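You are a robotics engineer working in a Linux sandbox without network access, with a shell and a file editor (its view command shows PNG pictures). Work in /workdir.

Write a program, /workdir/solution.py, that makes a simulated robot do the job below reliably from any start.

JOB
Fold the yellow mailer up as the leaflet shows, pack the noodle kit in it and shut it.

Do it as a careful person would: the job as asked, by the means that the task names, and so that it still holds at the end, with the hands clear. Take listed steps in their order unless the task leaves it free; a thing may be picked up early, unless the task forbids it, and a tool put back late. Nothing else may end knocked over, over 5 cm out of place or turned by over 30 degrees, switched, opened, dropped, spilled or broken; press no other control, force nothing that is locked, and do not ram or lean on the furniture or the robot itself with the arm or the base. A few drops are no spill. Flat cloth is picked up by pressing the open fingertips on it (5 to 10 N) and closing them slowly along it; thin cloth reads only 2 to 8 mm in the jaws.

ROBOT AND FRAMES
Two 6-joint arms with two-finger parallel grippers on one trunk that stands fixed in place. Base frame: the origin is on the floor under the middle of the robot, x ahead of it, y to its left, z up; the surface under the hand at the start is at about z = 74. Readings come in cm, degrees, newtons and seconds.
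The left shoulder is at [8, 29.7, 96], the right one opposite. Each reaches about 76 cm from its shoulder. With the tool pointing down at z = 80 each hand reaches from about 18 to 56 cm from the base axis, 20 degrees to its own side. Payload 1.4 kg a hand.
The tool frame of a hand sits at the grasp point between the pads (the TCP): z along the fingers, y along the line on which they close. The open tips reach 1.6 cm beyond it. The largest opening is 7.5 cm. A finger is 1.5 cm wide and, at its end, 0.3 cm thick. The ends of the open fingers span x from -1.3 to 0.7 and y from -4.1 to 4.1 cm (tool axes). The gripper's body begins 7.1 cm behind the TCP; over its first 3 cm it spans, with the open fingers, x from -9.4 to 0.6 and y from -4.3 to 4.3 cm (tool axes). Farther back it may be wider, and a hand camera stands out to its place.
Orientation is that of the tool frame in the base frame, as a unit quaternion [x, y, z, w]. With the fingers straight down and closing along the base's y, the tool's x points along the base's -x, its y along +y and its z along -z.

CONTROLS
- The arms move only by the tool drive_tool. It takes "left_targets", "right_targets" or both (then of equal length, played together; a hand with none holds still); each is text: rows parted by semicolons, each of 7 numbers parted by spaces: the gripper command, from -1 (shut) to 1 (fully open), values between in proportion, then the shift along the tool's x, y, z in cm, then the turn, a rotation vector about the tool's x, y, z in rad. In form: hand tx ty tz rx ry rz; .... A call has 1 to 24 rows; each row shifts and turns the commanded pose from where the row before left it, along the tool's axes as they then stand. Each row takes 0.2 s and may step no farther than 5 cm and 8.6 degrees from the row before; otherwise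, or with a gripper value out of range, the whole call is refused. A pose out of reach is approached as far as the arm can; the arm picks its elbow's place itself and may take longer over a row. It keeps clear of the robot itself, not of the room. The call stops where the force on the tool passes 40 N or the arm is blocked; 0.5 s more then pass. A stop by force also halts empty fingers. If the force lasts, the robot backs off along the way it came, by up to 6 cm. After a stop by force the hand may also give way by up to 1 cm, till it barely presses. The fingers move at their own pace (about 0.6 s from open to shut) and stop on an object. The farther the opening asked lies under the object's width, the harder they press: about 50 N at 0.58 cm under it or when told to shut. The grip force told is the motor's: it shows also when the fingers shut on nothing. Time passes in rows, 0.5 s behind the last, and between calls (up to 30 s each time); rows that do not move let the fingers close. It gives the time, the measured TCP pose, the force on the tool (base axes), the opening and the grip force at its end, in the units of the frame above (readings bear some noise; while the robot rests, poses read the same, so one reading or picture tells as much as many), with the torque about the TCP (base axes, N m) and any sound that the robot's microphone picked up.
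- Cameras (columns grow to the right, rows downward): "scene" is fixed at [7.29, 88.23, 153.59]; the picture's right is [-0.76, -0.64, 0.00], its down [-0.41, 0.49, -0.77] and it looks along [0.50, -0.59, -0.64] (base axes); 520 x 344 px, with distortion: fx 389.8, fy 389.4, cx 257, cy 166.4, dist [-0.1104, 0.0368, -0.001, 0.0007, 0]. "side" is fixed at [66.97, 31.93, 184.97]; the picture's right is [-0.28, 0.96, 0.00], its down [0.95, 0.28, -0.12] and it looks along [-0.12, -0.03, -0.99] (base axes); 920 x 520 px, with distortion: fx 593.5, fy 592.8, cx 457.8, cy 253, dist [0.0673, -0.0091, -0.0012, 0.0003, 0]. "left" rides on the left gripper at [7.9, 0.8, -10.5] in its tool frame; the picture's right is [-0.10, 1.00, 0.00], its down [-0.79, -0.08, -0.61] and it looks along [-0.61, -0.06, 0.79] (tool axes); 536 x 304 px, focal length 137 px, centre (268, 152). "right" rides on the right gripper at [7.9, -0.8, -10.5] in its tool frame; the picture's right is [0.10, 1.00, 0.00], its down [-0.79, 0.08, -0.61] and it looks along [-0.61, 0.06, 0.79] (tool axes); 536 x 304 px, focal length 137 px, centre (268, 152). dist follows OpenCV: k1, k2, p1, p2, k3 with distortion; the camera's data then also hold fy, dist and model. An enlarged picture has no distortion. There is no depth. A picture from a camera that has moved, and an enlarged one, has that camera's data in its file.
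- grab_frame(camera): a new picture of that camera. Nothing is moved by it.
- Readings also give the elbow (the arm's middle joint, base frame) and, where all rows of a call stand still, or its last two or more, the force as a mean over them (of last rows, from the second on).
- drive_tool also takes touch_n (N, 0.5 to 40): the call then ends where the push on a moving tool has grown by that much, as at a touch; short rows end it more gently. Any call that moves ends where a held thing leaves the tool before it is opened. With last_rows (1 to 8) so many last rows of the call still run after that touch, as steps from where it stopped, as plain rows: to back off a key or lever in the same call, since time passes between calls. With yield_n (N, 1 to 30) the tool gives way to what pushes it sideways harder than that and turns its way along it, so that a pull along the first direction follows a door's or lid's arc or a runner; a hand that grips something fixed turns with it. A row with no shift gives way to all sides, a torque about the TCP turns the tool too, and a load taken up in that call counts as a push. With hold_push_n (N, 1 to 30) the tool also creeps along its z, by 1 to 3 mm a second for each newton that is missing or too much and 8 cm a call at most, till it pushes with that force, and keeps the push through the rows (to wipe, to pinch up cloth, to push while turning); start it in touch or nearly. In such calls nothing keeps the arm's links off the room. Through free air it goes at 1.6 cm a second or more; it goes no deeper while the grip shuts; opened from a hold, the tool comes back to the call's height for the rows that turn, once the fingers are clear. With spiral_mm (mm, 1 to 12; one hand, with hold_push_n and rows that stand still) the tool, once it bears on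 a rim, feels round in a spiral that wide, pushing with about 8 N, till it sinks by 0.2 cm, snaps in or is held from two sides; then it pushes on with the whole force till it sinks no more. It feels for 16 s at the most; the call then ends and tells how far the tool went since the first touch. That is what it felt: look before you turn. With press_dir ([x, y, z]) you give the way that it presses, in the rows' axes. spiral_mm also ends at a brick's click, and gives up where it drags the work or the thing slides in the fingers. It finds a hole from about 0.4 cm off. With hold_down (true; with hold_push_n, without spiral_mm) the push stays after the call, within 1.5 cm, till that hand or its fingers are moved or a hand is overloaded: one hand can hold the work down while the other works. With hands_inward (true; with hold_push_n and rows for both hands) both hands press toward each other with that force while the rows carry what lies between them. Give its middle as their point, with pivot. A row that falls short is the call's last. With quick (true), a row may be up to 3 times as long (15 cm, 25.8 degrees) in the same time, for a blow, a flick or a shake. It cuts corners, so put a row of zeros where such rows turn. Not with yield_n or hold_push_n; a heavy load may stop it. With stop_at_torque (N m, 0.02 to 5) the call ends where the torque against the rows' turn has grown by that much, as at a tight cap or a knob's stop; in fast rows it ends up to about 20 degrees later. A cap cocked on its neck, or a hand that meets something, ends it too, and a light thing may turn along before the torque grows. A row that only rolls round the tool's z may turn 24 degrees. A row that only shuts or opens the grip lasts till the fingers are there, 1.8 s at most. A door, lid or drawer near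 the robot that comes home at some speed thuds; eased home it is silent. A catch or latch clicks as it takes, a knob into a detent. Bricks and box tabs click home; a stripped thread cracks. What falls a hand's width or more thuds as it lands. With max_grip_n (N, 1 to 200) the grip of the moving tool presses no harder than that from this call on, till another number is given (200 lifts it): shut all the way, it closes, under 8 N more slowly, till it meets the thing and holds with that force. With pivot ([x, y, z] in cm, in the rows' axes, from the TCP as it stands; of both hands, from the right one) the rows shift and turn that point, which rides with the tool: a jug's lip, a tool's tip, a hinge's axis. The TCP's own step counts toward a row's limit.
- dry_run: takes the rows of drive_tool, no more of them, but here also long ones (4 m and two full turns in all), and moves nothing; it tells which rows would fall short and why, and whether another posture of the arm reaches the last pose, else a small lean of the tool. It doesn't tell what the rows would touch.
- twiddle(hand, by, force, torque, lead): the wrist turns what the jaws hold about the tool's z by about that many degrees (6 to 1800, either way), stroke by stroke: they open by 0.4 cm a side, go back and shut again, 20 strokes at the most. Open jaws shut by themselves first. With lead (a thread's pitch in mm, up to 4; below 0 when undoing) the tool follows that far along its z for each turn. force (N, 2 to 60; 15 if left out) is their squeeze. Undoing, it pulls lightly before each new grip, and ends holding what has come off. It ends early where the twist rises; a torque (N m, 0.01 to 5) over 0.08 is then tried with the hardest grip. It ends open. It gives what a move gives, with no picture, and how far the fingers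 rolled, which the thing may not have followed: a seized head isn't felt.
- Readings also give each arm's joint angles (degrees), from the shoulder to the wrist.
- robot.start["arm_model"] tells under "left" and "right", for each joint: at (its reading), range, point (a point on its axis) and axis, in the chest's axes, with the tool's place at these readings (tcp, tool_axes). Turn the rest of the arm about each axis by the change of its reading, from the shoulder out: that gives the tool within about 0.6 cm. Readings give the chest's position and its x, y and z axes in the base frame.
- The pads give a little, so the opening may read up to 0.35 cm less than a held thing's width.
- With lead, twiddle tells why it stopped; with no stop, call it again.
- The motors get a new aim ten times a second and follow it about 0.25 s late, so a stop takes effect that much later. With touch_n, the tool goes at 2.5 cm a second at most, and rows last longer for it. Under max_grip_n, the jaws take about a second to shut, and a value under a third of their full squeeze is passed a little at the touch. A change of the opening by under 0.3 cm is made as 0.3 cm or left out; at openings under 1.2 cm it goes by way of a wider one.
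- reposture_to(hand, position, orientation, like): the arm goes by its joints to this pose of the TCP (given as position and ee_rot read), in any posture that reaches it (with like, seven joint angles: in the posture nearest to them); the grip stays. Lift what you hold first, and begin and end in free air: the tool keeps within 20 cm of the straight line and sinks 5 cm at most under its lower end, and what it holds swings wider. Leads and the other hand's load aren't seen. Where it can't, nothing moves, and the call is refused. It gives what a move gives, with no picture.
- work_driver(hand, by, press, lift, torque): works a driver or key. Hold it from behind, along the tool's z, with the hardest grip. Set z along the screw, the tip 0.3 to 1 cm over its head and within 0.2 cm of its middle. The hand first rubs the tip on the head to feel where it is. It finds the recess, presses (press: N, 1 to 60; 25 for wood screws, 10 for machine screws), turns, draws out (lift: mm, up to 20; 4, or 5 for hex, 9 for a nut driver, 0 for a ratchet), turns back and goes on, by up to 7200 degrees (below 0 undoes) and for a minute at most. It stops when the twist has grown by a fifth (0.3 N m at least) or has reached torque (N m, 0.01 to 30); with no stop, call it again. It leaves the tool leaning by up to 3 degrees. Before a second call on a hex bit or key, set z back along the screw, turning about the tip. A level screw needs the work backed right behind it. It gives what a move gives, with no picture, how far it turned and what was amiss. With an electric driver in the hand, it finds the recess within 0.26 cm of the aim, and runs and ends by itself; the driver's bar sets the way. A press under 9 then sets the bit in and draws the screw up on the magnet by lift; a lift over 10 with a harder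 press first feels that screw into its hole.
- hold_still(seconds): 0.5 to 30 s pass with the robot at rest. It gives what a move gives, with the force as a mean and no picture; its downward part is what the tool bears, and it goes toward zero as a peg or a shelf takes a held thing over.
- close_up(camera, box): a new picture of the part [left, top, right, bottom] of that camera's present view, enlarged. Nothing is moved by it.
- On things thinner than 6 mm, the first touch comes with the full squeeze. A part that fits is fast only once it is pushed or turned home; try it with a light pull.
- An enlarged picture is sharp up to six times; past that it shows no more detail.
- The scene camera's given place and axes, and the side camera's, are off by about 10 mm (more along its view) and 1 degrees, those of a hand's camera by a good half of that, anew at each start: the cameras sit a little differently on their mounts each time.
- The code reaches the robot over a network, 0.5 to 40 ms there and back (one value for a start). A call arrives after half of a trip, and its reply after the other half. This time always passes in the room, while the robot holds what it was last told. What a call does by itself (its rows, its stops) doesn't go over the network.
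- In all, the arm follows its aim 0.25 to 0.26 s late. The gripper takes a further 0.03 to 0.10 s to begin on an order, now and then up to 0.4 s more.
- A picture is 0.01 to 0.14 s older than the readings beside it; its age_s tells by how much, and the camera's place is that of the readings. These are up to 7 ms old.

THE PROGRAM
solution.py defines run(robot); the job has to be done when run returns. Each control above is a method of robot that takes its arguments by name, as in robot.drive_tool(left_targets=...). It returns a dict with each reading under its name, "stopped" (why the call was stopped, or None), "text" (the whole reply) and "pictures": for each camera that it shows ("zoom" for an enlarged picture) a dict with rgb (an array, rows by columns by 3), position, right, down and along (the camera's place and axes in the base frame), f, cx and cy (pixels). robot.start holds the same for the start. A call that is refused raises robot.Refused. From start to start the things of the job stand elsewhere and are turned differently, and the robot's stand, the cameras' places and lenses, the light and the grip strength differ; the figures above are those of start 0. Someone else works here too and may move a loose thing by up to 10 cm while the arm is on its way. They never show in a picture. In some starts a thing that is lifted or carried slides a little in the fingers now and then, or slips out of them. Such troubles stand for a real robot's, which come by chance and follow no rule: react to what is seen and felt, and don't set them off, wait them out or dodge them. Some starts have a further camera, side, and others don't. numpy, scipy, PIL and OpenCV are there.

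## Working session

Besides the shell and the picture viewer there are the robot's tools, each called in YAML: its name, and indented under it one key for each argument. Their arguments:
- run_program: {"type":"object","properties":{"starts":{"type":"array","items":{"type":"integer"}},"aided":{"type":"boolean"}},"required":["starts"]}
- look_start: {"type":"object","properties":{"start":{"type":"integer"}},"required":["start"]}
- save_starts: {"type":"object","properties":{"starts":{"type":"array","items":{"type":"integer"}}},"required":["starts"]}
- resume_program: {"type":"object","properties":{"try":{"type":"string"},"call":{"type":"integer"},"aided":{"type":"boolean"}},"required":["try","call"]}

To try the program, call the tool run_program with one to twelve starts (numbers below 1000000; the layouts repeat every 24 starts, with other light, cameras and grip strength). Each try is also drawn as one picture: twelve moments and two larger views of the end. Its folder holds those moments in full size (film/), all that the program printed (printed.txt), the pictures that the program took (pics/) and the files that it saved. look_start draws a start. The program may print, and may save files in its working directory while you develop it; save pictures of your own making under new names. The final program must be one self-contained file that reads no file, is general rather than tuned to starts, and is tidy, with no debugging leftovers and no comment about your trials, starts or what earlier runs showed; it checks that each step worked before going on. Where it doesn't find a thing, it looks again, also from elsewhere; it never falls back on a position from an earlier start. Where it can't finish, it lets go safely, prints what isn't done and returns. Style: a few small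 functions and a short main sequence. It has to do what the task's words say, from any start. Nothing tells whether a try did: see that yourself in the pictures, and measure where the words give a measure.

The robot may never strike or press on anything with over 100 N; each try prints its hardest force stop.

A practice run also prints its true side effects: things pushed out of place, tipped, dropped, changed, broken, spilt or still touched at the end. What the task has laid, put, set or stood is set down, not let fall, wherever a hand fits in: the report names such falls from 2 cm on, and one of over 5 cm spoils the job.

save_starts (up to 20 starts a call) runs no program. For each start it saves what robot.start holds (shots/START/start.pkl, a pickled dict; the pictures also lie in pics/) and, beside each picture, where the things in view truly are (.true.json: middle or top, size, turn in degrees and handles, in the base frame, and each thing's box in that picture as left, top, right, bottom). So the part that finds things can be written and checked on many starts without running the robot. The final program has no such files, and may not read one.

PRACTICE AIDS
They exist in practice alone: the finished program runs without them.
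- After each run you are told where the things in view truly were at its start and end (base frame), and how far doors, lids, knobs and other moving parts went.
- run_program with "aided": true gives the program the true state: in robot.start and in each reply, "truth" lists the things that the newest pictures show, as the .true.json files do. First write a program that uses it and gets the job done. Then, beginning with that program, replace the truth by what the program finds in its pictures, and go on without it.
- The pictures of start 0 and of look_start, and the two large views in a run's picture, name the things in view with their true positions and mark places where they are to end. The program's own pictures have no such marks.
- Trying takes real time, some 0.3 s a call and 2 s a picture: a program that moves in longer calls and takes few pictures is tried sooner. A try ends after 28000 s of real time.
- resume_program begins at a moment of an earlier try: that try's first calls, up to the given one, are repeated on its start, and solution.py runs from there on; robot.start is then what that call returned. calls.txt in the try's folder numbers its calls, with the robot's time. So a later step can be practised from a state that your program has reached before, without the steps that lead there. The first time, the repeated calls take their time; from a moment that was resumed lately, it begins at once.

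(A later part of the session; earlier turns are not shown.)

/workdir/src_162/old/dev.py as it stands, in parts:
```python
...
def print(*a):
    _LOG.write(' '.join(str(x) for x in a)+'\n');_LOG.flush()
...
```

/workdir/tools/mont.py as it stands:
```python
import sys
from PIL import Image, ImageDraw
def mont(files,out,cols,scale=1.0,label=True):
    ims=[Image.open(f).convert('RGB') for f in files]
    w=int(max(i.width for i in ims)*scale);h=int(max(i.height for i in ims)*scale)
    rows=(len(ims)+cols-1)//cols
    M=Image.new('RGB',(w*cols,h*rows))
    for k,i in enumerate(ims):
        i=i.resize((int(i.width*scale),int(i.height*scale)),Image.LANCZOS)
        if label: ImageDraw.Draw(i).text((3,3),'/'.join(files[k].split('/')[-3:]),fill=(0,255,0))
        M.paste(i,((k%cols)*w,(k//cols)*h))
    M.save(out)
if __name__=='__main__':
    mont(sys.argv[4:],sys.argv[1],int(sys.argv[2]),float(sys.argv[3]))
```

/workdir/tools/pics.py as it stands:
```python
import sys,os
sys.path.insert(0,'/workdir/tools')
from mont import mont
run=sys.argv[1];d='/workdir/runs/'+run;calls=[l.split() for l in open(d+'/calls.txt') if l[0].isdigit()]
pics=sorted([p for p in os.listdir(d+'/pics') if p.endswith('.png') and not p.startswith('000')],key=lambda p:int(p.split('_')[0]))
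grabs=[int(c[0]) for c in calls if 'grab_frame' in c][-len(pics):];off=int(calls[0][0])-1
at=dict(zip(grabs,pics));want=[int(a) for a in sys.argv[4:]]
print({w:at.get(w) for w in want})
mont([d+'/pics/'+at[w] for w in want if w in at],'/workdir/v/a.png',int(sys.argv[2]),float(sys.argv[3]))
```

```bash
cd /workdir; sed -n 900,1414p solution.py
```

```text
        arms.move(hand, [edge(-1.2, -1.8), edge(-1.2, push)], step=.7)
        arms.move(hand, [edge(angle, push) for angle in (*np.arange(-.6, 3.1, .6), *range(5, 45, 3))])
        kept = arms.lag(hand) @ crease.inward > .6
        if kept:
            arms.wait(5)
        arms.move(hand, [edge(40, -2), edge(25, -5)], step=2)
        if kept:
            return
    raise Trouble('the edge of the blank could not be lifted')


def get_under(arms, hand, crease, width):
    """Puts the fingertips under a panel that has been pried up and stays a little raised."""
    outside, under = ((crease.at(radius, 0) + 1.2 * UP, crease.axes(63)) for radius in (width + 3, width - 1.5))
    arms.gap[hand] = 0
    arms.travel({hand: outside}, 5)
    arms.move(hand, [under], step=2)


def sweep(arms, hand, crease, stations):
    """Pushes a panel up from below by stations of (radius, angle, lean)."""
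    arms.push(hand, [(crease.at(radius, angle), crease.axes(lean)) for radius, angle, lean in stations], step=1.5)


def overfold(arms, hand, crease, lean):
    """Presses a wall far in and keeps it there till the crease has set."""
    for angle in range(136, 161, 2):
        arms.move(hand, [(crease.at(4.3, angle), crease.axes(lean))])
        if crease.angle(arms.pose(hand)[0]) > 141:
            break
    arms.wait(25)
    arms.move(hand, [(crease.at(4.3, angle), crease.axes(min(55, 170 - angle))) for angle in range(130, 69, -20)]
              + [(crease.at(14, 35), crease.axes(45))], step=1.5)


def bracing_base(mailer, height, aside):
    f = mailer.frame
    return holding_down(mailer.arms, 'left', (f.at(0, 1.8), tool_axes(-f.x, -38 * f.x - 8 * f.y)), 16, height, -aside * f.y)


def front_crease(f):
    return Crease(f.at(3.5, -6.6), f.y)


def raise_ends(mailer):
    """Bends the back and the front crease so far that both ends of the blank stay off the table."""
    place_blank(mailer)
    arms, f = mailer.arms, mailer.frame
    with holding_down(arms, 'left', (f.at(3, 9.7), tool_axes(-f.x, 42 * f.y)), 18, 10):
        pry(arms, 'right', Crease(f.at(3, 6.6), f.y), BASE + WALL)
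        get_under(arms, 'right', front_crease(f), WALL - 1.5)
    with bracing_base(mailer, 10, 0):
        sweep(arms, 'right', front_crease(f), [(4.3, 30, 62), (4.3, 72, 58)])
        arms.move('right', [(front_crease(f).at(10, 20), front_crease(f).axes(60))])


def fold_back_wall(mailer):
    arms, f = mailer.arms, mailer.frame
    crease = Crease(f.at(0, 6.6), -f.y)
    with holding_down(arms, 'right', (f.at(0, -5), tool_axes(-f.x, -45 * f.y)), 18, 10):
        get_under(arms, 'left', crease, LID)
        sweep(arms, 'left', crease, [(22, 5, 64), (22, 15, 66), (22, 25, 68), (21, 38, 70), (18, 50, 72), (13, 65, 72), (11, 85, 68),
                                     (8, 100, 62), (4.6, 105, 58), (4.3, 120, 50)])
        overfold(arms, 'left', crease, 25)


def fold_front_wall(mailer):
    arms, crease = mailer.arms, front_crease(mailer.frame)
    with bracing_base(mailer, OVER_LID, 4):
        get_under(arms, 'right', crease, WALL)
        sweep(arms, 'right', crease, [(4.3, 42, 62), (4.3, 85, 55), (4.3, 115, 42)])
        overfold(arms, 'right', crease, 36)


# An ear is swept by rows of (radius, angle, height, lean, roll); a back ear is pushed low, lest its wall tip forward.
EAR_SWEEP = {'front': [(11, -22, 3.6, 44, 76), (7.5, -35, 2.4, 44, 76), (5, -42, 2.4, 44, 76), (4.2, -20, 2.4, 44, 76),
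                       (4.2, 10, 2.4, 44, 76), (4.2, 40, 2.4, 44, 76), (4.2, 70, 2.4, 44, 76)],
             'back': [(10, -24, 3.6, 58, 0), (7.5, -38, 1.6, 58, 0), (5.6, -45, 1.5, 58, 0), (5, -20, 1.5, 58, 0),
                      (4.8, 10, 1.6, 58, 0), (4.5, 40, 2.3, 55, 0), (4.3, 60, 2.6, 48, 20), (4.2, 80, 2.6, 44, 55)]}
EAR_OVERFOLD = [(4.2, 100, 2.4, 44, 74), (4.2, 120, 2.3, 40, 74), (4.2, 150, 1.9, 36, 74)]
EAR_RETREAT = [(4.2, 120, 2.1, 40, 74), (4.5, 100, 2.4, 44, 74), (5, 70, 2.4, 44, 74), (7, 40, 2.4, 44, 74), (11, 30, 4, 44, 74)]


def fold_ear(arms, hand, f, wall):
    out, end = SIDE[hand] * f.x, 1 if wall == 'back' else -1

    def at(radius, angle, height, lean, roll):
        return (f.at(SIDE[hand] * (10.3 + radius * cos(angle)), end * (6.9 - radius * sin(angle)), height),
                tool_axes(-out * sin(roll) - f.y * cos(roll), lean * out - (5 + 2 * end + 12 * cos(roll)) * f.y))

    arms.gap[hand] = 0
    arms.travel({hand: at(*EAR_SWEEP[wall][0])}, 9)
    arms.push(hand, [at(*row) for row in EAR_SWEEP[wall] + EAR_OVERFOLD], step=1.5)
    arms.wait(10)
    arms.move(hand, [at(*row) for row in EAR_RETREAT], step=2)


def fold_ears(mailer, hand):
    with holding_wall(mailer, other(hand), -3) as f:
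        for wall in ('front', 'back'):
            fold_ear(mailer.arms, hand, f, wall)


def wing_grip(f, hand, wing, forward=0.):
    """The jaws on a wing of the upright lid that is folded by so many degrees."""
    out = SIDE[hand] * f.x
    pose = f.at(13.3 * SIDE[hand], 6.6 - forward, 13.5), tool_axes(out, 46 * out)
    return swung(pose, f.at(9.76 * SIDE[hand], 6.6 - forward), -SIDE[hand] * UP, wing)


def stand_lid(mailer, hand):
    """Takes the lid by a wing, stands the back wall upright on its ears and bends the wing back out of the side's way."""
    arms, f = mailer.arms, mailer.frame
    behind = 14.5 * cos(mailer.folds['back'])
    pinch(arms, hand, [wing_grip(f, hand, 0, -behind), wing_grip(f, hand, 0)], 5, 17, WIDEST)
    arms.move(hand, [wing_grip(f, hand, wing, .3) for wing in (0, -9, -18, -18, -18, -18)])
    loose = wing_grip(f, hand, -5)
    arms.move(hand, [loose, (*loose, 4), backed(loose, 6)])


# The inner wall is rolled over by rows of (its angle from upright, the upper fingertip's radius, lean).
ROLL = [(20, 2.6, 60), (40, 2.8, 58), (60, 3.1, 55), (90, 3.5, 48), (120, 3.9, 36), (142, 4.1, 16), (158, 4.2, -9)]


def roll_over(arms, hand, root):
    """The upper fingertip rolls the inner wall over while the lower one backs the outer wall. Gives the pose of the jaws, shut on both."""
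    def fork(angle, radius, lean):
        inside = .4 * sin(angle / 2) + radius * sin(angle)
        gap = (inside + np.interp(angle, (20, 90), (.9, 0)) + 4 * max(0, -sin(lean))) / cos(lean)
        upper = root.place + inside * root.inward + (6.4 + radius * cos(angle)) * UP
        return upper - gap / 2 * (sin(lean) * UP + cos(lean) * root.inward), root.axes(lean), gap

    for row in ROLL:
        arms.push(hand, [fork(*row)], step=1, max_grip_n=30)
    for _ in range(3):
        arms.move(hand, [(*fork(180, 3.9, lean)[:2], 0) for lean in (-9, -9, -9, -6, -3, -1, -1)], step=1)
        if .45 < arms.width(hand) < .75:
            return arms.pose(hand)
    raise Trouble('an inner wall would not roll over')


# The inner wall is stroked down by rows of (depth, rocking angle, grip).
STROKES = [(.3, 0, 7), (.6, 0, 7), (.8, 0, 7), (1, -2.5, 7), (1.1, 2.5, 7), (1.2, -4, 7), (1.3, 4, 7),
           (1.5, 0, 12), (1.7, -2.5, 12), (1.8, 2.5, 12), (2, 0, 17), (2.1, -2.5, 17), (2.2, 2.5, 17)]


def seat_tabs(arms, hand, root, pose, clicked):
    """Squares the jaws to both walls of a side, eases their grip and strokes the inner wall down, rocking a little, till its tabs click home."""
    def rocked(depth, angle):
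        return swung(lifted(pose, -depth), pose[0], np.cross(UP, root.inward), angle)

    for lean in (0, 2.5, -2.5, 5, 0):
        for grip in (30, 12, 7):
            arms.move(hand, [rocked(0, lean)] * 5, max_grip_n=grip)
        if arms.width(hand) < .72:
            break
    for depth, rock, grip in STROKES:
        if clicked():
            break
        arms.move(hand, [rocked(depth, lean + rock)] * 2, max_grip_n=grip)
    release(arms, hand, arms.pose(hand))


def side_crease(f, hand):
    return Crease(f.at(10.6 * SIDE[hand], -2), -SIDE[hand] * f.x)


def raise_side(mailer, hand):
    """One hand tips the mailer up by its front wall, so that the other gets under a side and swings it up."""
    arms, holder = mailer.arms, other(hand)
    with holding_wall(mailer, holder) as f:
        root, bearing = side_crease(f, hand), arms.aim(holder)
        arms.move(holder, [lifted(arms.pose(holder), 4)], step=1.5)
        get_under(arms, hand, root, 12.6)
        arms.move(holder, [bearing], step=1.5)
        sweep(arms, hand, root, [(11.3, 20, 66), (11, 40, 68), (10, 60, 68), (8, 75, 65), (5, 80, 62)])
        arms.move(hand, [(root.at(15, 30), root.axes(62))])


def roll_side(mailer, hand):
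    """Swings a side up and rolls its inner wall over the ears into the slots."""
    arms, clicks = mailer.arms, mailer.arms.clicks
    with holding_wall(mailer, other(hand)) as f:
        stand_lid(mailer, hand)
        root = side_crease(f, hand)
        arms.gap[hand] = 0
        arms.travel({hand: (root.at(15, 10), root.axes(63))}, 13)
        sweep(arms, hand, root, [(9.5, 15, 63), (9.5, 38, 68), (5, 38, 66), (5, 60, 65), (5.2, 80, 62), (8.8, 78, 62)])
        seat_tabs(arms, hand, root, roll_over(arms, hand, root), lambda: arms.clicks > clicks)


# ---- The kit ----

def kit_grip(kit, tilt):
    """The jaws close across the kit; the tool leans toward the kit's own x."""
    return combined(kit, (1.3 * UP, tool_axes((1, 0), (tilt, 0, 0))))


def plan_kit_grip(kit, goal):
    """The kit, named from its better end, and the tool's tilt with which the right hand takes it to a goal; or None.
    At a propped kit the tool neither stands upright nor lies low, and in the tray it leans away from the lid."""
    ends = sorted((kit[1][:, 0], -kit[1][:, 0]), key=lambda x: -x @ goal.x)
    for x, tilt in product(ends, (25, 35, 40)):
        y, rise = unit(np.cross(UP, x)), np.degrees(np.arcsin(x[2]))
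        end = kit[0], turn(x, 5 * (rise > 10)) @ np.stack([x, y, np.cross(x, y)], 1)
        tilt = np.clip(tilt, min(40, rise + 5), rise + 55)
        way = [kit_grip(blend(end, goal.pose, share), tilt) for share in np.linspace(0, 1, 5)]
        if min(slack('right', pose) for pose in way + [lifted(way[0], 7), lifted(way[-1], 7)]) > 6:
            return end, tilt
    return None


def draw_kit(arms, kit):
    """Draws a kit that is out of the jaws' reach nearer, by a fingertip on the far side of its nearer end."""
    toward = toward_shoulder('right', kit[0])
    along, across, _ = toward @ kit[1]
    spot = kit[0] + kit[1] @ (4.5 * np.sign(along), -1.8 * across, KIT_HEIGHT)
    pose = leaning('right', lambda lean: [(spot + height * UP, tool_axes(np.cross(UP, toward), lean * toward)) for height in (0, 3)], 40)[0]
    arms.gap['right'] = 0
    arms.travel({'right': lifted(pose, 2)}, 8)
    tip, axes = arms.feel_down({'right': lifted(pose, 1)})['right']
    arms.move('right', [loaded('right', (tip + way * toward, axes), -7 * UP) for way in np.arange(0, 10.1, .5)])
    arms.move('right', [arms.pose('right'), lifted(arms.pose('right'), 8)])


def holds_kit(arms):
    return KIT_HEIGHT - .5 < arms.width('right') < KIT_WIDTH + .6 and 'left the tool' not in str(arms.reply['stopped'])


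def shut_on_kit(arms, grip):
    """Lowers the open jaws round the kit and shuts them gently. Tells whether they hold it."""
    if not arms.lower('right', grip):
        return False
    arms.move('right', [grip, (*grip, 0), grip, grip], step=2, max_grip_n=12)
    return holds_kit(arms)


def grip_kit(arms, spot, goal):
    """Finds the kit and takes it in the right hand. Gives its pose and the tool's tilt.
    A kit that is propped up is first laid flat at the goal."""
    for _ in range(6):
        kit = find_kit(arms, spot)
        spot, plan = kit[0], plan_kit_grip(kit, goal)
        if plan is None:
            draw_kit(arms, kit)
            spot = spot + 10 * toward_shoulder('right', spot)
            continue
        grip = kit_grip(*plan)
        arms.gap['right'] = WIDEST
        arms.travel({'right': lifted(grip, 5)}, OVER_LID)
        if shut_on_kit(arms, grip):
            if not is_propped(kit):
                return plan
            with suppress(Trouble):
                carry_kit(arms, *plan, goal, 8)
            put_kit(arms, goal, plan[1])
            spot = goal.place
        leave_kit(arms)
    raise Trouble('the noodle kit could not be gripped')


def leave_kit(arms):
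    pose = arms.aim('right')
    arms.move('right', [pose, (*lifted(pose, .1), WIDEST), lifted(pose, .1), lifted(pose, 10.5)], step=1.5)


def carry_kit(arms, kit, tilt, goal, height):
    arms.move('right', [lifted(kit_grip(blend(kit, goal.pose, share), tilt), height) for share in np.linspace(0, 1, 5)], step=2)


def put_kit(arms, goal, tilt):
    """Sets the kit down at a goal, if the hand still has it."""
    grip = kit_grip(goal.pose, tilt)
    if holds_kit(arms):
        if np.linalg.norm((arms.aim('right')[0] - grip[0])[:2]) > 4:
            arms.travel({'right': lifted(grip, 8)}, 15)
        arms.lower('right', grip)


def set_kit_aside(arms):
    """Clears the table for the blank. The kit is carried just above the table."""
    kit, tilt = grip_kit(arms, vec(50, -15, TABLE_Z), KIT_REST)
    carry_kit(arms, kit, tilt, KIT_REST, .9)
    put_kit(arms, KIT_REST, tilt)
    leave_kit(arms)


def kit_is_aside(arms):
    return np.linalg.norm(find_kit(arms, KIT_REST.place)[0] - KIT_REST.place) < 5


def seen_hold(arms, hold):
    """The tool's pose in the frame of the held kit, which may have slid a little in the jaws.
    What is red beyond its far end belongs to the room."""
    guess, view = combined(arms.pose('right'), relative((np.zeros(3), np.eye(3)), hold)), take_view(arms, 'right')
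    far_end = view.pixels(guess[0] + guess[1] @ (-KIT_LENGTH / 2, 0, KIT_HEIGHT))
    view.proof['red'][int(far_end[1]) + 1:] = -.3
    kit = holds_kit(arms) and match_kit([view], guess, (1, 0, 1, 8, 0), .2)
    if not kit or np.linalg.norm(kit[0] - guess[0]) > 3 or kit[1][:, 2] @ guess[1][:, 2] < cos(15):
        raise Trouble('the noodle kit has slipped')
    return relative(arms.pose('right'), kit)


def lower_into_tray(mailer, hold):
    """Takes the held kit in over the right side and down, with an eye on both the kit and the mailer."""
    def held_at(along, height):
        f = mailer.frame
        return combined((f.at(along, -.3, height), turn(f.x, 8) @ f.axes), seen)

    arms, seen = mailer.arms, hold
    for along in (24, -.4, -.4):
        mailer.look(hands=['left'])
        arms.move('right', [lifted(arms.aim('right'), max(0, TABLE_Z + 8 - arms.aim('right')[0][2])), held_at(along, 8.3)], step=2)
        seen = seen_hold(arms, hold)
    if not arms.lower('right', held_at(-.4, 2.7)):
        raise Trouble('the noodle kit does not go in')
    seen_hold(arms, hold)
    arms.lower('right', held_at(-.4, .3))


def seen_in_tray(mailer):
    """The kit's place in the mailer's frame, if it is seen to lie in the tray."""
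    arms, f = mailer.arms, mailer.look()
    for lean in (4, 18):
        arms.travel({'right': (f.at(0, -1.5, 13), tool_axes(f.x, lean * f.x - 10 * f.y))}, OVER_LID)
        kit = match_kit([take_view(arms, 'right')], (f.at(0, -.5), f.axes), (1, 1.5, 1, 8, 6))
        if kit and (np.abs(f.local(kit[0])) < (2.5, 4.5, 1.6)).all():
            return tuple(f.local(kit[0])[:2])
    return None


def centre_kit(mailer):
    """Shifts a kit that lies toward one side of the tray to the middle, so that a wing can pass either end."""
    def grip(along, height):
        return kit_grip((f.at(along, place[1], height), turn(f.x, 8) @ f.axes), 25)

    arms, place, f = mailer.arms, seen_in_tray(mailer), mailer.frame
    if place and abs(place[0]) > .5:
        arms.move('right', [grip(place[0], 7)])
        if shut_on_kit(arms, grip(place[0], .3)):
            arms.move('right', [grip(place[0], 1.2), grip(0, 1.2)], step=.5)
            arms.lower('right', grip(0, .3))
        leave_kit(arms)


def pack_kit(mailer):
    arms, f = mailer.arms, bring_home(mailer)
    beside = Frame(*f.at(24, -1)[:2], f.yaw)
    kit, tilt = grip_kit(arms, KIT_REST.place, beside)
    try:
        carry_kit(arms, kit, tilt, beside, .9 if np.linalg.norm(kit[0] - f.place) > 18 else 8)
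        lower_into_tray(mailer, relative(kit_grip(kit, tilt), kit))
    except Trouble:
        put_kit(arms, beside, tilt)
    leave_kit(arms)
    centre_kit(mailer)


def kit_is_packed(mailer):
    place = seen_in_tray(mailer)
    stand_by(mailer.arms)
    return place is not None


# ---- The lid ----

def crease_wings(mailer):
    """Both hands pinch a wing and twist it forward."""
    def grip(hand, wing):
        return wing_grip(f, hand, wing)

    arms, f = mailer.arms, bring_home(mailer)
    arms.gap.update(left=6, right=6)
    arms.travel({hand: lifted(backed(grip(hand, 0), 3), 3) for hand in HANDS}, 19)
    arms.move_both({hand: [grip(hand, 0), (*grip(hand, 0), 0), grip(hand, 0)] for hand in HANDS}, max_grip_n=25)
    arms.move_both({hand: [lifted(grip(hand, wing), -.3) for wing in range(10, 101, 10)] for hand in HANDS})
    arms.wait(3)
    arms.move_both({hand: [grip(hand, 85), grip(hand, 70), grip(hand, 55), (*grip(hand, 55), 4), backed(grip(hand, 55), 6)] for hand in HANDS})


# A wing is pressed in by rows of (the jaws' place across the lid, the rear fingertip's room behind it, opening).
WING_PRESS = [(17.5, 1.5, 3.2), (13.6, 1.5, 3.5), (12.5, 1.5, 4.6), (11.5, 1.6, 5.4), (10, 1.6, 5.5), (8.5, 1.4, 4.9),
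              (6.5, .5, 3.5), (5.2, .3, 3.2), (5.2, .1, 2.7)]


def press_wing(mailer, hand):
    """Folds a wing nearly flat against the lid, so that it springs back to about a right angle."""
    def jaws(x, behind, gap):
        return f.at(x * SIDE[hand], 6.6 + behind - gap / 2, 14.3), tool_axes(SIDE[hand] * f.x, 62 * SIDE[hand] * f.x), gap

    arms = mailer.arms
    with holding_wall(mailer, other(hand)) as f:
        arms.gap[hand] = WING_PRESS[0][2]
        arms.travel({hand: jaws(*WING_PRESS[0])}, 16)
        arms.move(hand, [jaws(*row) for row in WING_PRESS], step=1)
        arms.wait(8)
        arms.move(hand, [jaws(5.2, 1.2, 4.4), jaws(16.5, 1.2, 4.4)], step=2)


def crease_tuck(mailer):
    def grip(tuck, lid, sink=0.):
        pose = swung((f.at(1, 6.6, 20.9), tool_axes(f.x, 28 * f.x)), f.at(0, 6.6, 19.25), f.x, tuck)
        tip, axes = swung(lifted(pose, -sink), f.at(0, 6.6, 6.3), f.x, lid)
        return tip + trailing, axes

    arms, f, trailing = mailer.arms, bring_home(mailer), 0
    arms.gap['right'] = 6
    arms.travel({'right': backed(grip(15, 0), 5.5)}, OVER_LID)
    arms.move('right', [backed(grip(15, 0), 1)])
    trailing = arms.lag('right')
    shut_on_card(arms, 'right', [grip(15, 0)])
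    arms.move('right', [grip(tuck, -tuck / 4.4, 1.2) for tuck in range(30, 111, 10)])
    arms.wait(10)
    arms.move('right', [grip(80, -5, .7), grip(60, 15, .7), grip(60, 5), (*grip(60, 5), 4), backed(grip(60, 5), 6)])


def shut_lid(mailer):
    """Takes the lid's front crease between the fingertips, leads the tuck flap in behind the front wall,
    then presses the lid home with the rear fingertip."""
    def way(angle):
        return cos(angle) * UP - sin(angle) * f.y

    def astride(lid, tuck, spare=0.):
        lean = max(0, lid - 30)
        front = hinge + 12.95 * way(lid) + 3.5 * way(lid + tuck)
        gap = 3.5 * sin(tuck) / cos(lid - lean) + spare
        return front + gap / 2 * way(lean - 90), turn(f.x, lean) @ tool_axes(f.x, 35 * f.x), gap

    def on_lid(lid, lean=0, gap=WIDEST):
        return hinge + 9.2 * way(lid) - gap / 2 * way(lean - 90), turn(f.x, lean) @ tool_axes(f.x, 35 * f.x), gap

    arms, f = mailer.arms, bring_home(mailer) if mailer.folds.get('lid', 0) < 20 else mailer.frame
    hinge, lid, tuck = f.at(1.5, 6.6, 6.8), mailer.folds.get('lid', 0), mailer.folds['tuck']
    first = astride(lid, tuck, 1.5)
    arms.gap['right'] = first[2]
    arms.travel({'right': backed(first, 2)}, OVER_LID)
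    rows = [(lid, tuck, 1.5), (min(lid, 55), max(tuck, 100), .7), (np.clip(lid, 15, 55), 112)]
    for row in rows + [(angle, 120) for angle in (30, 45, 55, 62, 69) if angle >= min(lid, 55)] + [(75, 115)]:
        arms.follow('right', [astride(*row)], step=1, max_grip_n=15)
    arms.follow('right', [on_lid(76, 25, 4.8), on_lid(78)], step=1)
    trailing = arms.lag('right')
    for lid in range(82, 101, 2):
        tip, axes, _ = on_lid(lid)
        arms.move('right', [(tip + trailing, axes)], step=1)
        if lid > 86 and arms.force('right')[2] > 10:
            break
    arms.wait(20)
    arms.move('right', [lifted(arms.aim('right'), 8)], step=1.5)


# ---- The job ----

def attempt(arms, what, step, done, tries=5):
    """Does a step until it is seen to have worked."""
    for _ in range(tries):
        try:
            step()
        except Trouble:
            let_go(arms)
        if done():
            return
    raise Trouble(what)


def fold(mailer, step, wanted, others=()):
    """Works on creases until each stands at its wanted angle at least. Others give meanwhile and come to about their angle."""
    def done():
        mailer.look({**{name: least + 12 for name, least in wanted.items()}, **dict(others)})
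        return all(mailer.folds[name] > least for name, least in wanted.items())

    attempt(mailer.arms, 'not folded: ' + ', '.join(wanted), step, done)


def lock_side(mailer, hand):
    def done():
        mailer.look(locked)
        return mailer.arms.clicks > clicks

    clicks, locked = mailer.arms.clicks, {f'{hand} side': 90, f'{hand} rim': 88, f'{hand} liner': 92, 'back': 88}
    attempt(mailer.arms, f'the {hand} side is not locked', partial(roll_side, mailer, hand), done)
    mailer.folds.update(locked)


def fold_tray(mailer):
    fold(mailer, partial(raise_ends, mailer), {'back': 4, 'front': 12})
    fold(mailer, partial(fold_back_wall, mailer), {'back': 72}, {'lid': 0, 'left back ear': -10, 'right back ear': -10})
    fold(mailer, partial(fold_front_wall, mailer), {'front': 68})
    for hand in HANDS[::-1]:
        fold(mailer, partial(fold_ears, mailer, hand), {f'{hand} front ear': 72, f'{hand} back ear': 72}, {'back': 80})
    for hand in HANDS:
        fold(mailer, partial(raise_side, mailer, hand), {f'{hand} side': 22}, {'back': 80})
    for hand in HANDS:
        lock_side(mailer, hand)


def fold_lid(mailer):
    fold(mailer, partial(crease_wings, mailer), {'left wing': 38, 'right wing': 38})
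    for hand in HANDS[::-1]:
        fold(mailer, partial(press_wing, mailer, hand), {f'{hand} wing': 66})
    fold(mailer, partial(crease_tuck, mailer), {'tuck': 45})
    fold(mailer, partial(shut_lid, mailer), {'lid': 80, 'tuck': 78})


def run(robot):
    arms = Arms(robot)
    try:
        mailer = Mailer(arms, calibrate(arms))
        attempt(arms, 'the noodle kit is in the way', partial(set_kit_aside, arms), partial(kit_is_aside, arms))
        fold_tray(mailer)
        attempt(arms, 'the noodle kit is not packed', partial(pack_kit, mailer), partial(kit_is_packed, mailer))
        fold_lid(mailer)
        print('The noodle kit is packed and the mailer is shut.')
    except Trouble as trouble:
        let_go(arms)
        print(f'The job is not finished; {trouble}.')
```

```bash
cd /workdir; cat src/dev.py; python3 - <<'E'
import os
for s in (101,103,109,110):
    d=f'runs/162_start{s}'
    calls=[l.split() for l in open(d+'/calls.txt') if l[0].isdigit()]
    pics=sorted([p for p in os.listdir(d+'/pics') if p.endswith('.png') and not p.startswith('000')],key=lambda p:int(p.split('_')[0]))
    g=[c for c in calls if 'grab_frame' in c]
    print(s,len(g),len(pics))
    it=iter(pics); out=''
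    for c in calls:
        if 'grab_frame' in c: out+=next(it).split('_')[1][0]
        else: out+={'drive_tool':'D','hold_still':'H','reposture_to':'P'}.get(c[3],'?')
    out=out.replace('slr','.').replace('sl','(').replace('sr',')')
    import re
    print(re.sub(r'D{2,}',lambda m:'D%d'%len(m[0]),out))
E
```

```text
np.set_printoptions(precision=2,suppress=True,linewidth=200)
import pickle
_LOG=open('log.txt','w')
def note(*a):
    _LOG.write(' '.join(('%.2f'%x if isinstance(x,float) else str(x)) for x in a)+'\n');_LOG.flush()
VERBOSE=False;TRUTH={};NCALL=[0];QUIET=False
NAMES={'front wall':'front','back wall':'back','tuck flap':'tuck','lid wing':'wing','outer wall':'side','wall top':'rim','inner wall':'liner'}
def myname(n):
    n=n.replace('yellow mailer ','')
    for a,b in NAMES.items(): n=n.replace(a,b)
    return n
def ab(n): return ''.join(w[0].upper() for w in n.split()[:-1])+n.split()[-1][:2]
_call=Arms.call
def _dcall(self,control,**k):
    r=_call(self,control,**k);NCALL[0]+=1
    for t in r.get('truth',[]) or []: TRUTH[myname(t['name'])]=dict(t,at=NCALL[0])
    extra=[l for l in r['text'].split('\n') if not l.startswith(('stops so','stopped in','time','left_','right_','chest','left joints','right joints'))]
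    if control in('grab_frame','close_up') and 'heard' in r['text']: note('  !heard in picture',r['text'])
    if control not in('grab_frame','close_up') and (extra or r['stopped']): note('  !#%d'%NCALL[0],r['stopped'] or '',*extra)
    for h in HANDS:
        if control=='drive_tool' and h+'_targets' in k:
            q=np.array(r[h+'_joint angles']);mine=np.degrees(joints(h,self.reading(h)))
            if abs(q[3]-mine[2])>6 or q[3]<30 or VERBOSE=='q': note('  !posture #%d'%NCALL[0],h,q,mine.round())
    return r
QOFF=0
Arms.call=_dcall
def true_frame():
    m=TRUTH['yellow mailer'];return Frame(m['centre'][0],m['centre'][1],m['yaw'])
LAST={};SIDECAM=[True]
def angles(arms,tag='',cam='side',hands=(),full=False):
    if QUIET or 'truth' not in arms.robot.start: return note(f'#{NCALL[0]} {tag}',*['%s w%.2f'%(h[0],arms.width(h)) for h in hands])
    if cam=='side' and SIDECAM[0]:
        try: r=arms.call('grab_frame',camera=cam)
        except Trouble: SIDECAM[0]=False
    if cam!='side' or not SIDECAM[0]: r=arms.call('grab_frame',camera='scene' if cam=='side' else cam)
    m=TRUTH['yellow mailer']
    now={ab(myname(t['name'])):t['now'] for t in r['truth'] if 'now' in t}
    M=(*m['centre'][:2],m['yaw'],m['tilt']);txt=''
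    if 'M' not in LAST or np.abs(np.subtract(M,LAST['M'])).max()>.25 or full: txt='M(%.1f %.1f %d %d) '%M;LAST['M']=M
    for k in sorted(now):
        if abs(now[k]-LAST.get(k,0))>1.5 or (full and abs(now[k])>1.5): txt+=f'{k}={now[k]:.0f} ';LAST[k]=now[k]
    note(f'#{NCALL[0]} {tag}:',txt,*[state(arms,h) for h in hands])
    return true_frame()
def state(arms,h):
    f=true_frame();p=arms.pose(h)[0];s=lambda v,n=1:'('+' '.join('%.*f'%(n,x) for x in v)+')'
    return '| %s%s lag%s F%s'%(h[0],s(f.local(p)),s(arms.lag(h)@f.axes),s(f.axes.T@arms.force(h),0))+(' w%.2f'%arms.width(h) if arms.width(h)>.01 else '')
def compare(arms,v,folds,share):
    est=dict(zip(folds,v[3:]))
    if 'yellow mailer' not in TRUTH: return note(f'#{NCALL[0]} LOOK %.2f (%.1f %.1f %.0f)'%(share,*v[:3]),*['%s=%.0f'%(ab(n),a) for n,a in est.items()])
    f=true_frame();m=TRUTH['yellow mailer'];old=lambda t:'?' if t['at']<NCALL[0]-3 else ''
    note(f'#{NCALL[0]} LOOK %.2f (%.1f %.1f %.0f) err(%.1f %.1f %.1f)%s'%(share,*v[:3],*(v[:2]-f.place[:2]),wrap(v[2]-f.yaw),old(m)),
         *['%s=%.0f/%.0f%s'%(ab(n),est.get(n,0),t['now'],old(t)) for n,t in sorted(TRUTH.items()) if 'now' in t and (abs(est.get(n,0)-t['now'])>4 or abs(t['now']-LAST.get('L'+n,0))>3)])
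    for n,t in TRUTH.items():
        if 'now' in t: LAST['L'+n]=t['now']
CHEAT=False
def keep(m,views,expected):
    if 'yellow mailer' in TRUTH:
        f=true_frame();pickle.dump(dict(views=[(v.name,v.picture,v.reading) for v in views],errors=m.arms.errors,frame=(*m.frame.place[:2],m.frame.yaw),folds=m.folds,expected=expected,
            true=(*f.place[:2],f.yaw),now={n:(t['now'],NCALL[0]-t['at']) for n,t in TRUTH.items() if 'now' in t}),open(f'look{NCALL[0]}.pkl','wb'))
def keep_kit(views,middle,span):
    pickle.dump(dict(views=[(v.name,v.picture,v.reading) for v in views],errors=ST['m'].arms.errors if 'm' in ST else None,middle=middle,span=span,kit=TRUTH.get('noodle kit'),age=NCALL[0]-TRUTH.get('noodle kit',{'at':0})['at'],mailer=TRUTH.get('yellow mailer')),open(f'kit{NCALL[0]}.pkl','wb')) if 'truth' in ST['m'].arms.robot.start else None
def compare_kit(pose,v,score,area,margin):
    k=TRUTH.get('noodle kit');c=pose[0]+1.9*pose[1][:,2];yaw=np.degrees(np.arctan2(pose[1][1,0],pose[1][0,0]))
    note(f'#{NCALL[0]} KIT',c.round(1),round(yaw),'pitch',round(np.degrees(np.arcsin(-pose[1][2,0]))),'fit',v.round(1),'score %d/%d'%(score,area),*(['err',(c-k['centre']).round(1),round(wrap(2*(yaw-k['yaw']))/2),'tilt',k.get('tilt')] if k else []))
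_move=Arms.move_both
def _dmove(self,paths,*a,**k):
    for h,p in paths.items():
        s=[slack(h,x) if x[0][2]<TABLE_Z+25 else 99 for x in p];i=int(np.argmin(s))
        if s[i]<1: note('  !slack #%d'%NCALL[0],h,'%d/%d'%(i,len(p)),round(s[i]),np.degrees(joints(h,p[i])).round(),p[i][0].round())
    return _move(self,paths,*a,**k)
Arms.move_both=_dmove
def sync(arms):
    for h in HANDS: arms.command_afresh(h)
def peek(arms,cam,point,half=24):
    p=arms.call('grab_frame',camera=cam)['pictures'][cam];d=point-vec(*p['position'])
    u=p['cx']+p['f']*(d@p['right'])/(d@p['along']);v=p['cy']+p['f']*(d@p['down'])/(d@p['along'])
    return arms.call('close_up',camera=cam,box=[int(u-half*1.5),int(v-half),int(u+half*1.5),int(v+half)])
def true_kit(arms,cam='right'):
    if 'truth' not in arms.robot.start: return
    _=arms.call('grab_frame',camera=cam);m=TRUTH['noodle kit'];k=Frame(m['centre'][0],m['centre'][1],m['yaw'])
    note('kit',m['centre'],m['yaw'],m.get('tilt'),'seen' if m['at']==NCALL[0] else 'STALE','local',true_frame().local(k.place),wrap(2*(k.yaw-true_frame().yaw))/2);return k
def checkpoint(mailer,tag):
    """Saves what a resumed run needs."""
    a=mailer.arms;note(f'== {tag} @{NCALL[0]} t={a.reply["time"]:.0f}')
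    pickle.dump((a.errors,a.command,a.gap,(*mailer.frame.place[:2],mailer.frame.yaw),mailer.folds),open(f'cp{NCALL[0]}.pkl','wb'))
def restore(robot,table):
    import base64
    after,b64=table[min(table,key=lambda t:abs(t-robot.start['time']))]
    errors,command,gap,f,folds=pickle.loads(base64.b64decode(b64))
    arms=Arms(robot);arms.errors,arms.command,arms.gap=errors,command,gap;m=Mailer(arms,Frame(*f));m.folds=folds;return m,after
TAGS=['calibrated','aside','raise','back','front','right ears','left ears','left up','right up','left side','right side','pack','wings','right wing','left wing','tuck','shut']
ST={'i':0,'from':0,'depth':0};_attempt,_calibrate,_run=attempt,calibrate,run
class Enough(Exception): pass
def calibrate(arms):
    if not RESUME: return _calibrate(arms)
    m,after=restore(arms.robot,RESUME);arms.errors,arms.command,arms.gap=m.arms.errors,m.arms.command,m.arms.gap
    ST['folds']=m.folds;ST['from']=TAGS.index({'place':'aside'}.get(after,after));return m.frame
def resumed(m):
    m.folds=ST.get('folds',{});ST['m']=m
    if not RESUME: checkpoint(m,'calibrated')
    if 'experiment' in globals(): experiment(m);raise Enough
    return m
def attempt(arms,what,step,done,tries=5):
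    if ST['depth']: return _attempt(arms,what,step,done,tries)
    ST['i']+=1
    if ST['i']<=ST['from']: return
    ST['depth']=1;_attempt(arms,what,step,done,TRIES or tries);ST['depth']=0
    checkpoint(ST['m'],TAGS[ST['i']])
    if TAGS[ST['i']]==UNTIL: raise Enough
def run(robot):
    try: _run(robot)
    except Enough: pass
    except Exception:
        import traceback;note(traceback.format_exc())
101 126 126
D.D3lDlDlDlDlDlDlDlDlDlDlDlD4rDrDrDrDrDrDrDrD2rDrDrDrD2rDrDrDrD7rDrD2.D12.D12.D12.D12.D17HD17.D24HD3.D17HD4.D5)D12HD13HD4.D4(D12HD13HD4.D4(D13.D4)D13.D4(D28.D4)D28.DrDrD4(Dr(Dr(DrDrD3.DrDP.DrD4HD2.D4)D2HD3.D4(D2HD3.D4HD2.D20HD2.
103 160 160
D.D3lDlDlDlDlD2lDlDlDlDlDlDlD4rDrDrDrDrDrDrDrD2rDrDrDrD2rDrD7rDrD2.D12.D12.D12.D12.D12.D16HD16.D26HD3.D16HD4.D5)D12HD13HD4.D4(D12HD13HD4.D4(D13.D4)D13.D4(D28.D4)D30.DrDrD4rDrDrDrD13rDrD5(Dr(Dr(DrD5P.DrDrD.DrDrD2rDr(DrDrDrDrD5(Dr(Dr(DrDrD3.DrD.DrD4HD2.D4)D2HD3.D4(D2HD3.D4HD2.D20HD2.
109 120 120
D.D3lDlDlDlDlD2lDlDlDlDlDlDlD4rDrDrDrDrDrDrDrD2rDrDrDrD2rDrDrDrD7rDrD2.D12.D13.D17HD16.D26HD3.D17HD4.D5)D12HD13HD4.D4(D12HD13HD4P.D4(D13.D4)D13.D4(D28.D4)D28.DrDrD4(Dr(Dr(DrDrD3.DrD.DrD4HD2.D4)D2HD3.D4(D2HD3.D4HD2.D20HD2.
110 148 148
D.D3lDlDlDlDlDlDlDlDlDlDlDlD4rDrDrDrDrDrDrDrD2rDrDrDrD2rDrD7rDrD2.D13.D13.D11..D11.D11.D12.D12.D12.D12.D12P.D12.D17HD15.D25HD3.D18HD4.D5)D12HD13HD4.D4(D12HD13HD4.D4(D13.D4)D13.D4(D28.D4)D28P.DrDrD4(Dr(Dr(DrDrD3.DrD7.DrD4HD2.D4)D2HD3.D4(D2HD3.D4HD2.D20HD2.
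```

```bash
cd /workdir; awk 'NR>=70 && NR<=260' runs/162_start110/calls.txt | tr '\n' ';' | sed 's/ s drive_tool/D/g; s/ s grab_frame/G/g'; echo; ls runs/162_start110/pics | grep png | sed -n 30,80p | tr '\n' ' '
```

```text
70 166.2D;71 166.2G;72 170.8D;73 170.8G;74 177.6D;75 178.3D;76 178.4G;77 178.4G;78 178.4G;79 188.6D;80 189.5D;81 190.2D;82 190.9D;83 191.7D;84 192.4D;85 196.0D;86 197.1D;87 197.8D;88 198.6D;89 200.3D;90 205.7D;91 206.8D;92 206.8G;93 206.9G;94 206.9G;95 216.9D;96 217.6D;97 218.3D;98 219.1D;99 219.8D;100 220.5D;101 223.9D;102 224.8D;103 225.6D;104 226.3D;105 228.1D;106 233.4D;107 234.6D;108 234.6G;109 234.7G;110 234.7G;111 244.1D;112 244.8D;113 245.6D;114 246.3D;115 247.0D;116 247.8D;117 252.2D;118 255.1D;119 257.5D;120 262.9D;121 263.8D;122 263.9G;123 263.9G;124 263.9G;125 265.6G;126 265.6G;127 265.7G;128 274.9D;129 275.6D;130 276.4D;131 277.1D;132 277.8D;133 281.0D;134 282.1D;135 282.9D;136 283.6D;137 285.3D;138 290.7D;139 290.8G;140 290.8G;141 290.8G;142 300.2D;143 301.0D;144 301.7D;145 302.4D;146 303.2D;147 306.3D;148 307.7D;149 308.4D;150 309.1D;151 311.1D;152 316.0D;153 316.0G;154 316.0G;155 316.1G;156 325.8D;157 326.6D;158 327.3D;159 328.0D;160 328.8D;161 329.5D;162 332.7D;163 333.8D;164 334.5D;165 335.3D;166 337.0D;167 341.8D;168 341.8G;169 341.9G;170 341.9G;171 351.4D;172 352.1D;173 352.8D;174 353.6D;175 354.3D;176 355.0D;177 357.0D;178 358.1D;179 358.9D;180 359.6D;181 361.6D;182 366.4D;183 366.5G;184 366.5G;185 366.5G;186 375.7D;187 376.5D;188 377.2D;189 377.9D;190 378.7D;191 379.4D;192 381.4D;193 382.5D;194 383.2D;195 384.0D;196 385.7D;197 390.5D;198 390.6G;199 390.6G;200 390.6G;201 400.0D;202 400.8D;203 401.5D;204 402.2D;205 403.0D;206 403.7D;207 405.6D;208 406.8D;209 407.5D;210 408.2D;211 410.0D;212 414.8D;213 414.8G;214 414.9G;215 414.9G;216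 424.1D;217 424.8D;218 425.6D;219 426.3D;220 427.0D;221 427.8D;222 429.7D;223 430.8D;224 431.6D;225 432.3D;226 434.1D;227 438.9D;228 439.6 s reposture_to;229 439.6G;230 439.7G;231 439.7G;232 449.0D;233 449.7D;234 450.4D;235 451.2D;236 451.9D;237 452.6D;238 454.6D;239 455.7D;240 456.5D;241 457.2D;242 458.9D;243 463.9D;244 463.9G;245 464.0G;246 464.0G;247 469.2D;248 469.9D;249 470.6D;250 471.4D;251 472.1D;252 472.8D;253 474.2D;254 483.9D;255 484.8D;256 485.6D;257 486.3D;258 487.0D;259 487.8D;260 488.5D;
071_right.png 073_right.png 077_right.png 080_right.png 090_right.png 093_right.png 096_scene.png 097_left.png 098_right.png 114_scene.png 115_left.png 116_right.png 132_scene.png 133_left.png 134_right.png 148_scene.png 149_left.png 150_right.png 151_scene.png 152_left.png 153_right.png 166_scene.png 167_left.png 168_right.png 181_scene.png 182_left.png 183_right.png 197_scene.png 198_left.png 199_right.png 213_scene.png 214_left.png 215_right.png 229_scene.png 230_left.png 231_right.png 245_scene.png 246_left.png 247_right.png 262_scene.png 263_left.png 264_right.png 278_scene.png 279_left.png 280_right.png 316_scene.png 317_left.png 318_right.png 350_scene.png 351_left.png 352_right.png 
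```

```bash
cd /workdir; python3 tools/pics.py 162_start110 3 1.0 76 92 108 122 139 153 168 183 198 213 229 244
```

```text
{76: '096_scene.png', 92: '114_scene.png', 108: '132_scene.png', 122: '148_scene.png', 139: '166_scene.png', 153: '181_scene.png', 168: '197_scene.png', 183: '213_scene.png', 198: '229_scene.png', 213: '245_scene.png', 229: '262_scene.png', 244: '278_scene.png'}
```

View /workdir/v/a.png

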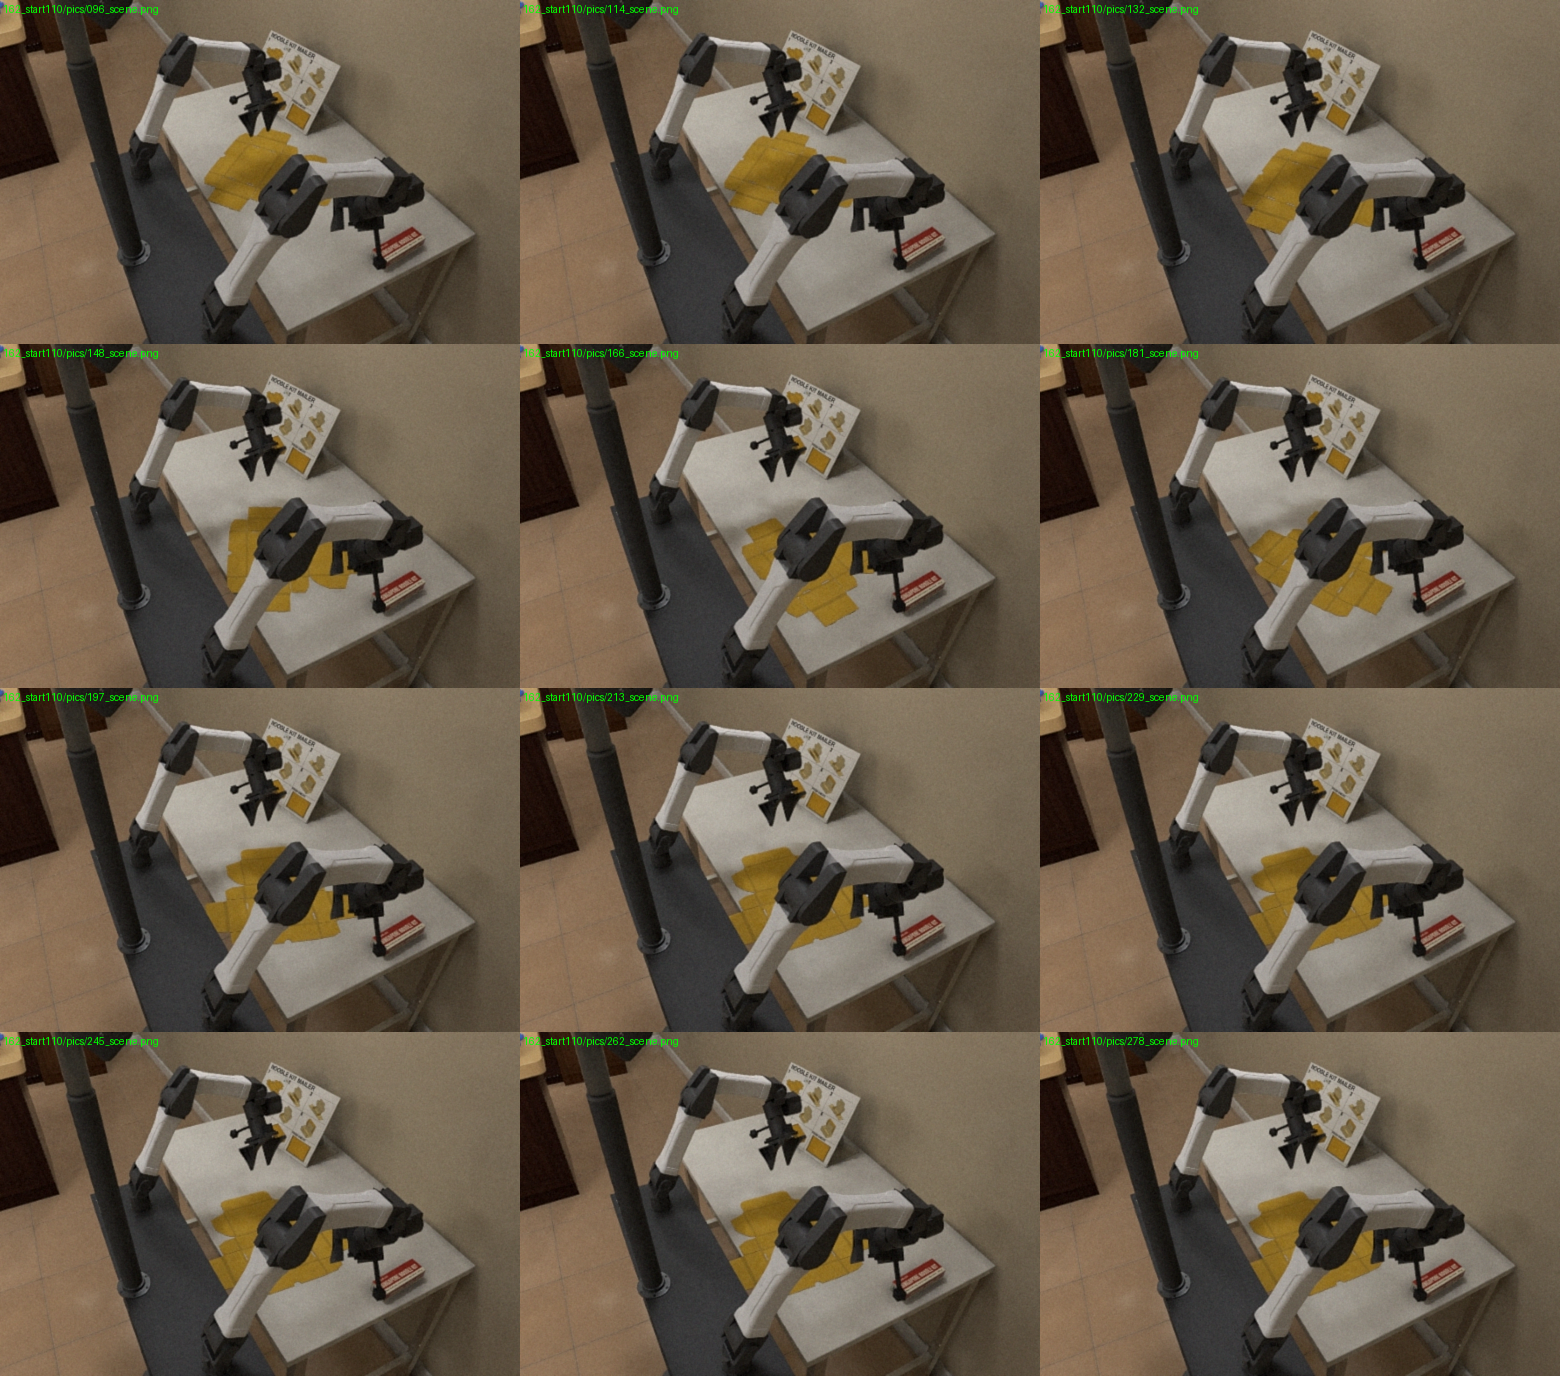

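```bash
cd /workdir; cp solution.py solution_162_validated.py; cat > solution.py <<'E'
def run(robot):
    print(robot.start['text'])
    for c in ('scene','left','right'):
        robot.grab_frame(camera=c)
E
```

```text
(no output)
```

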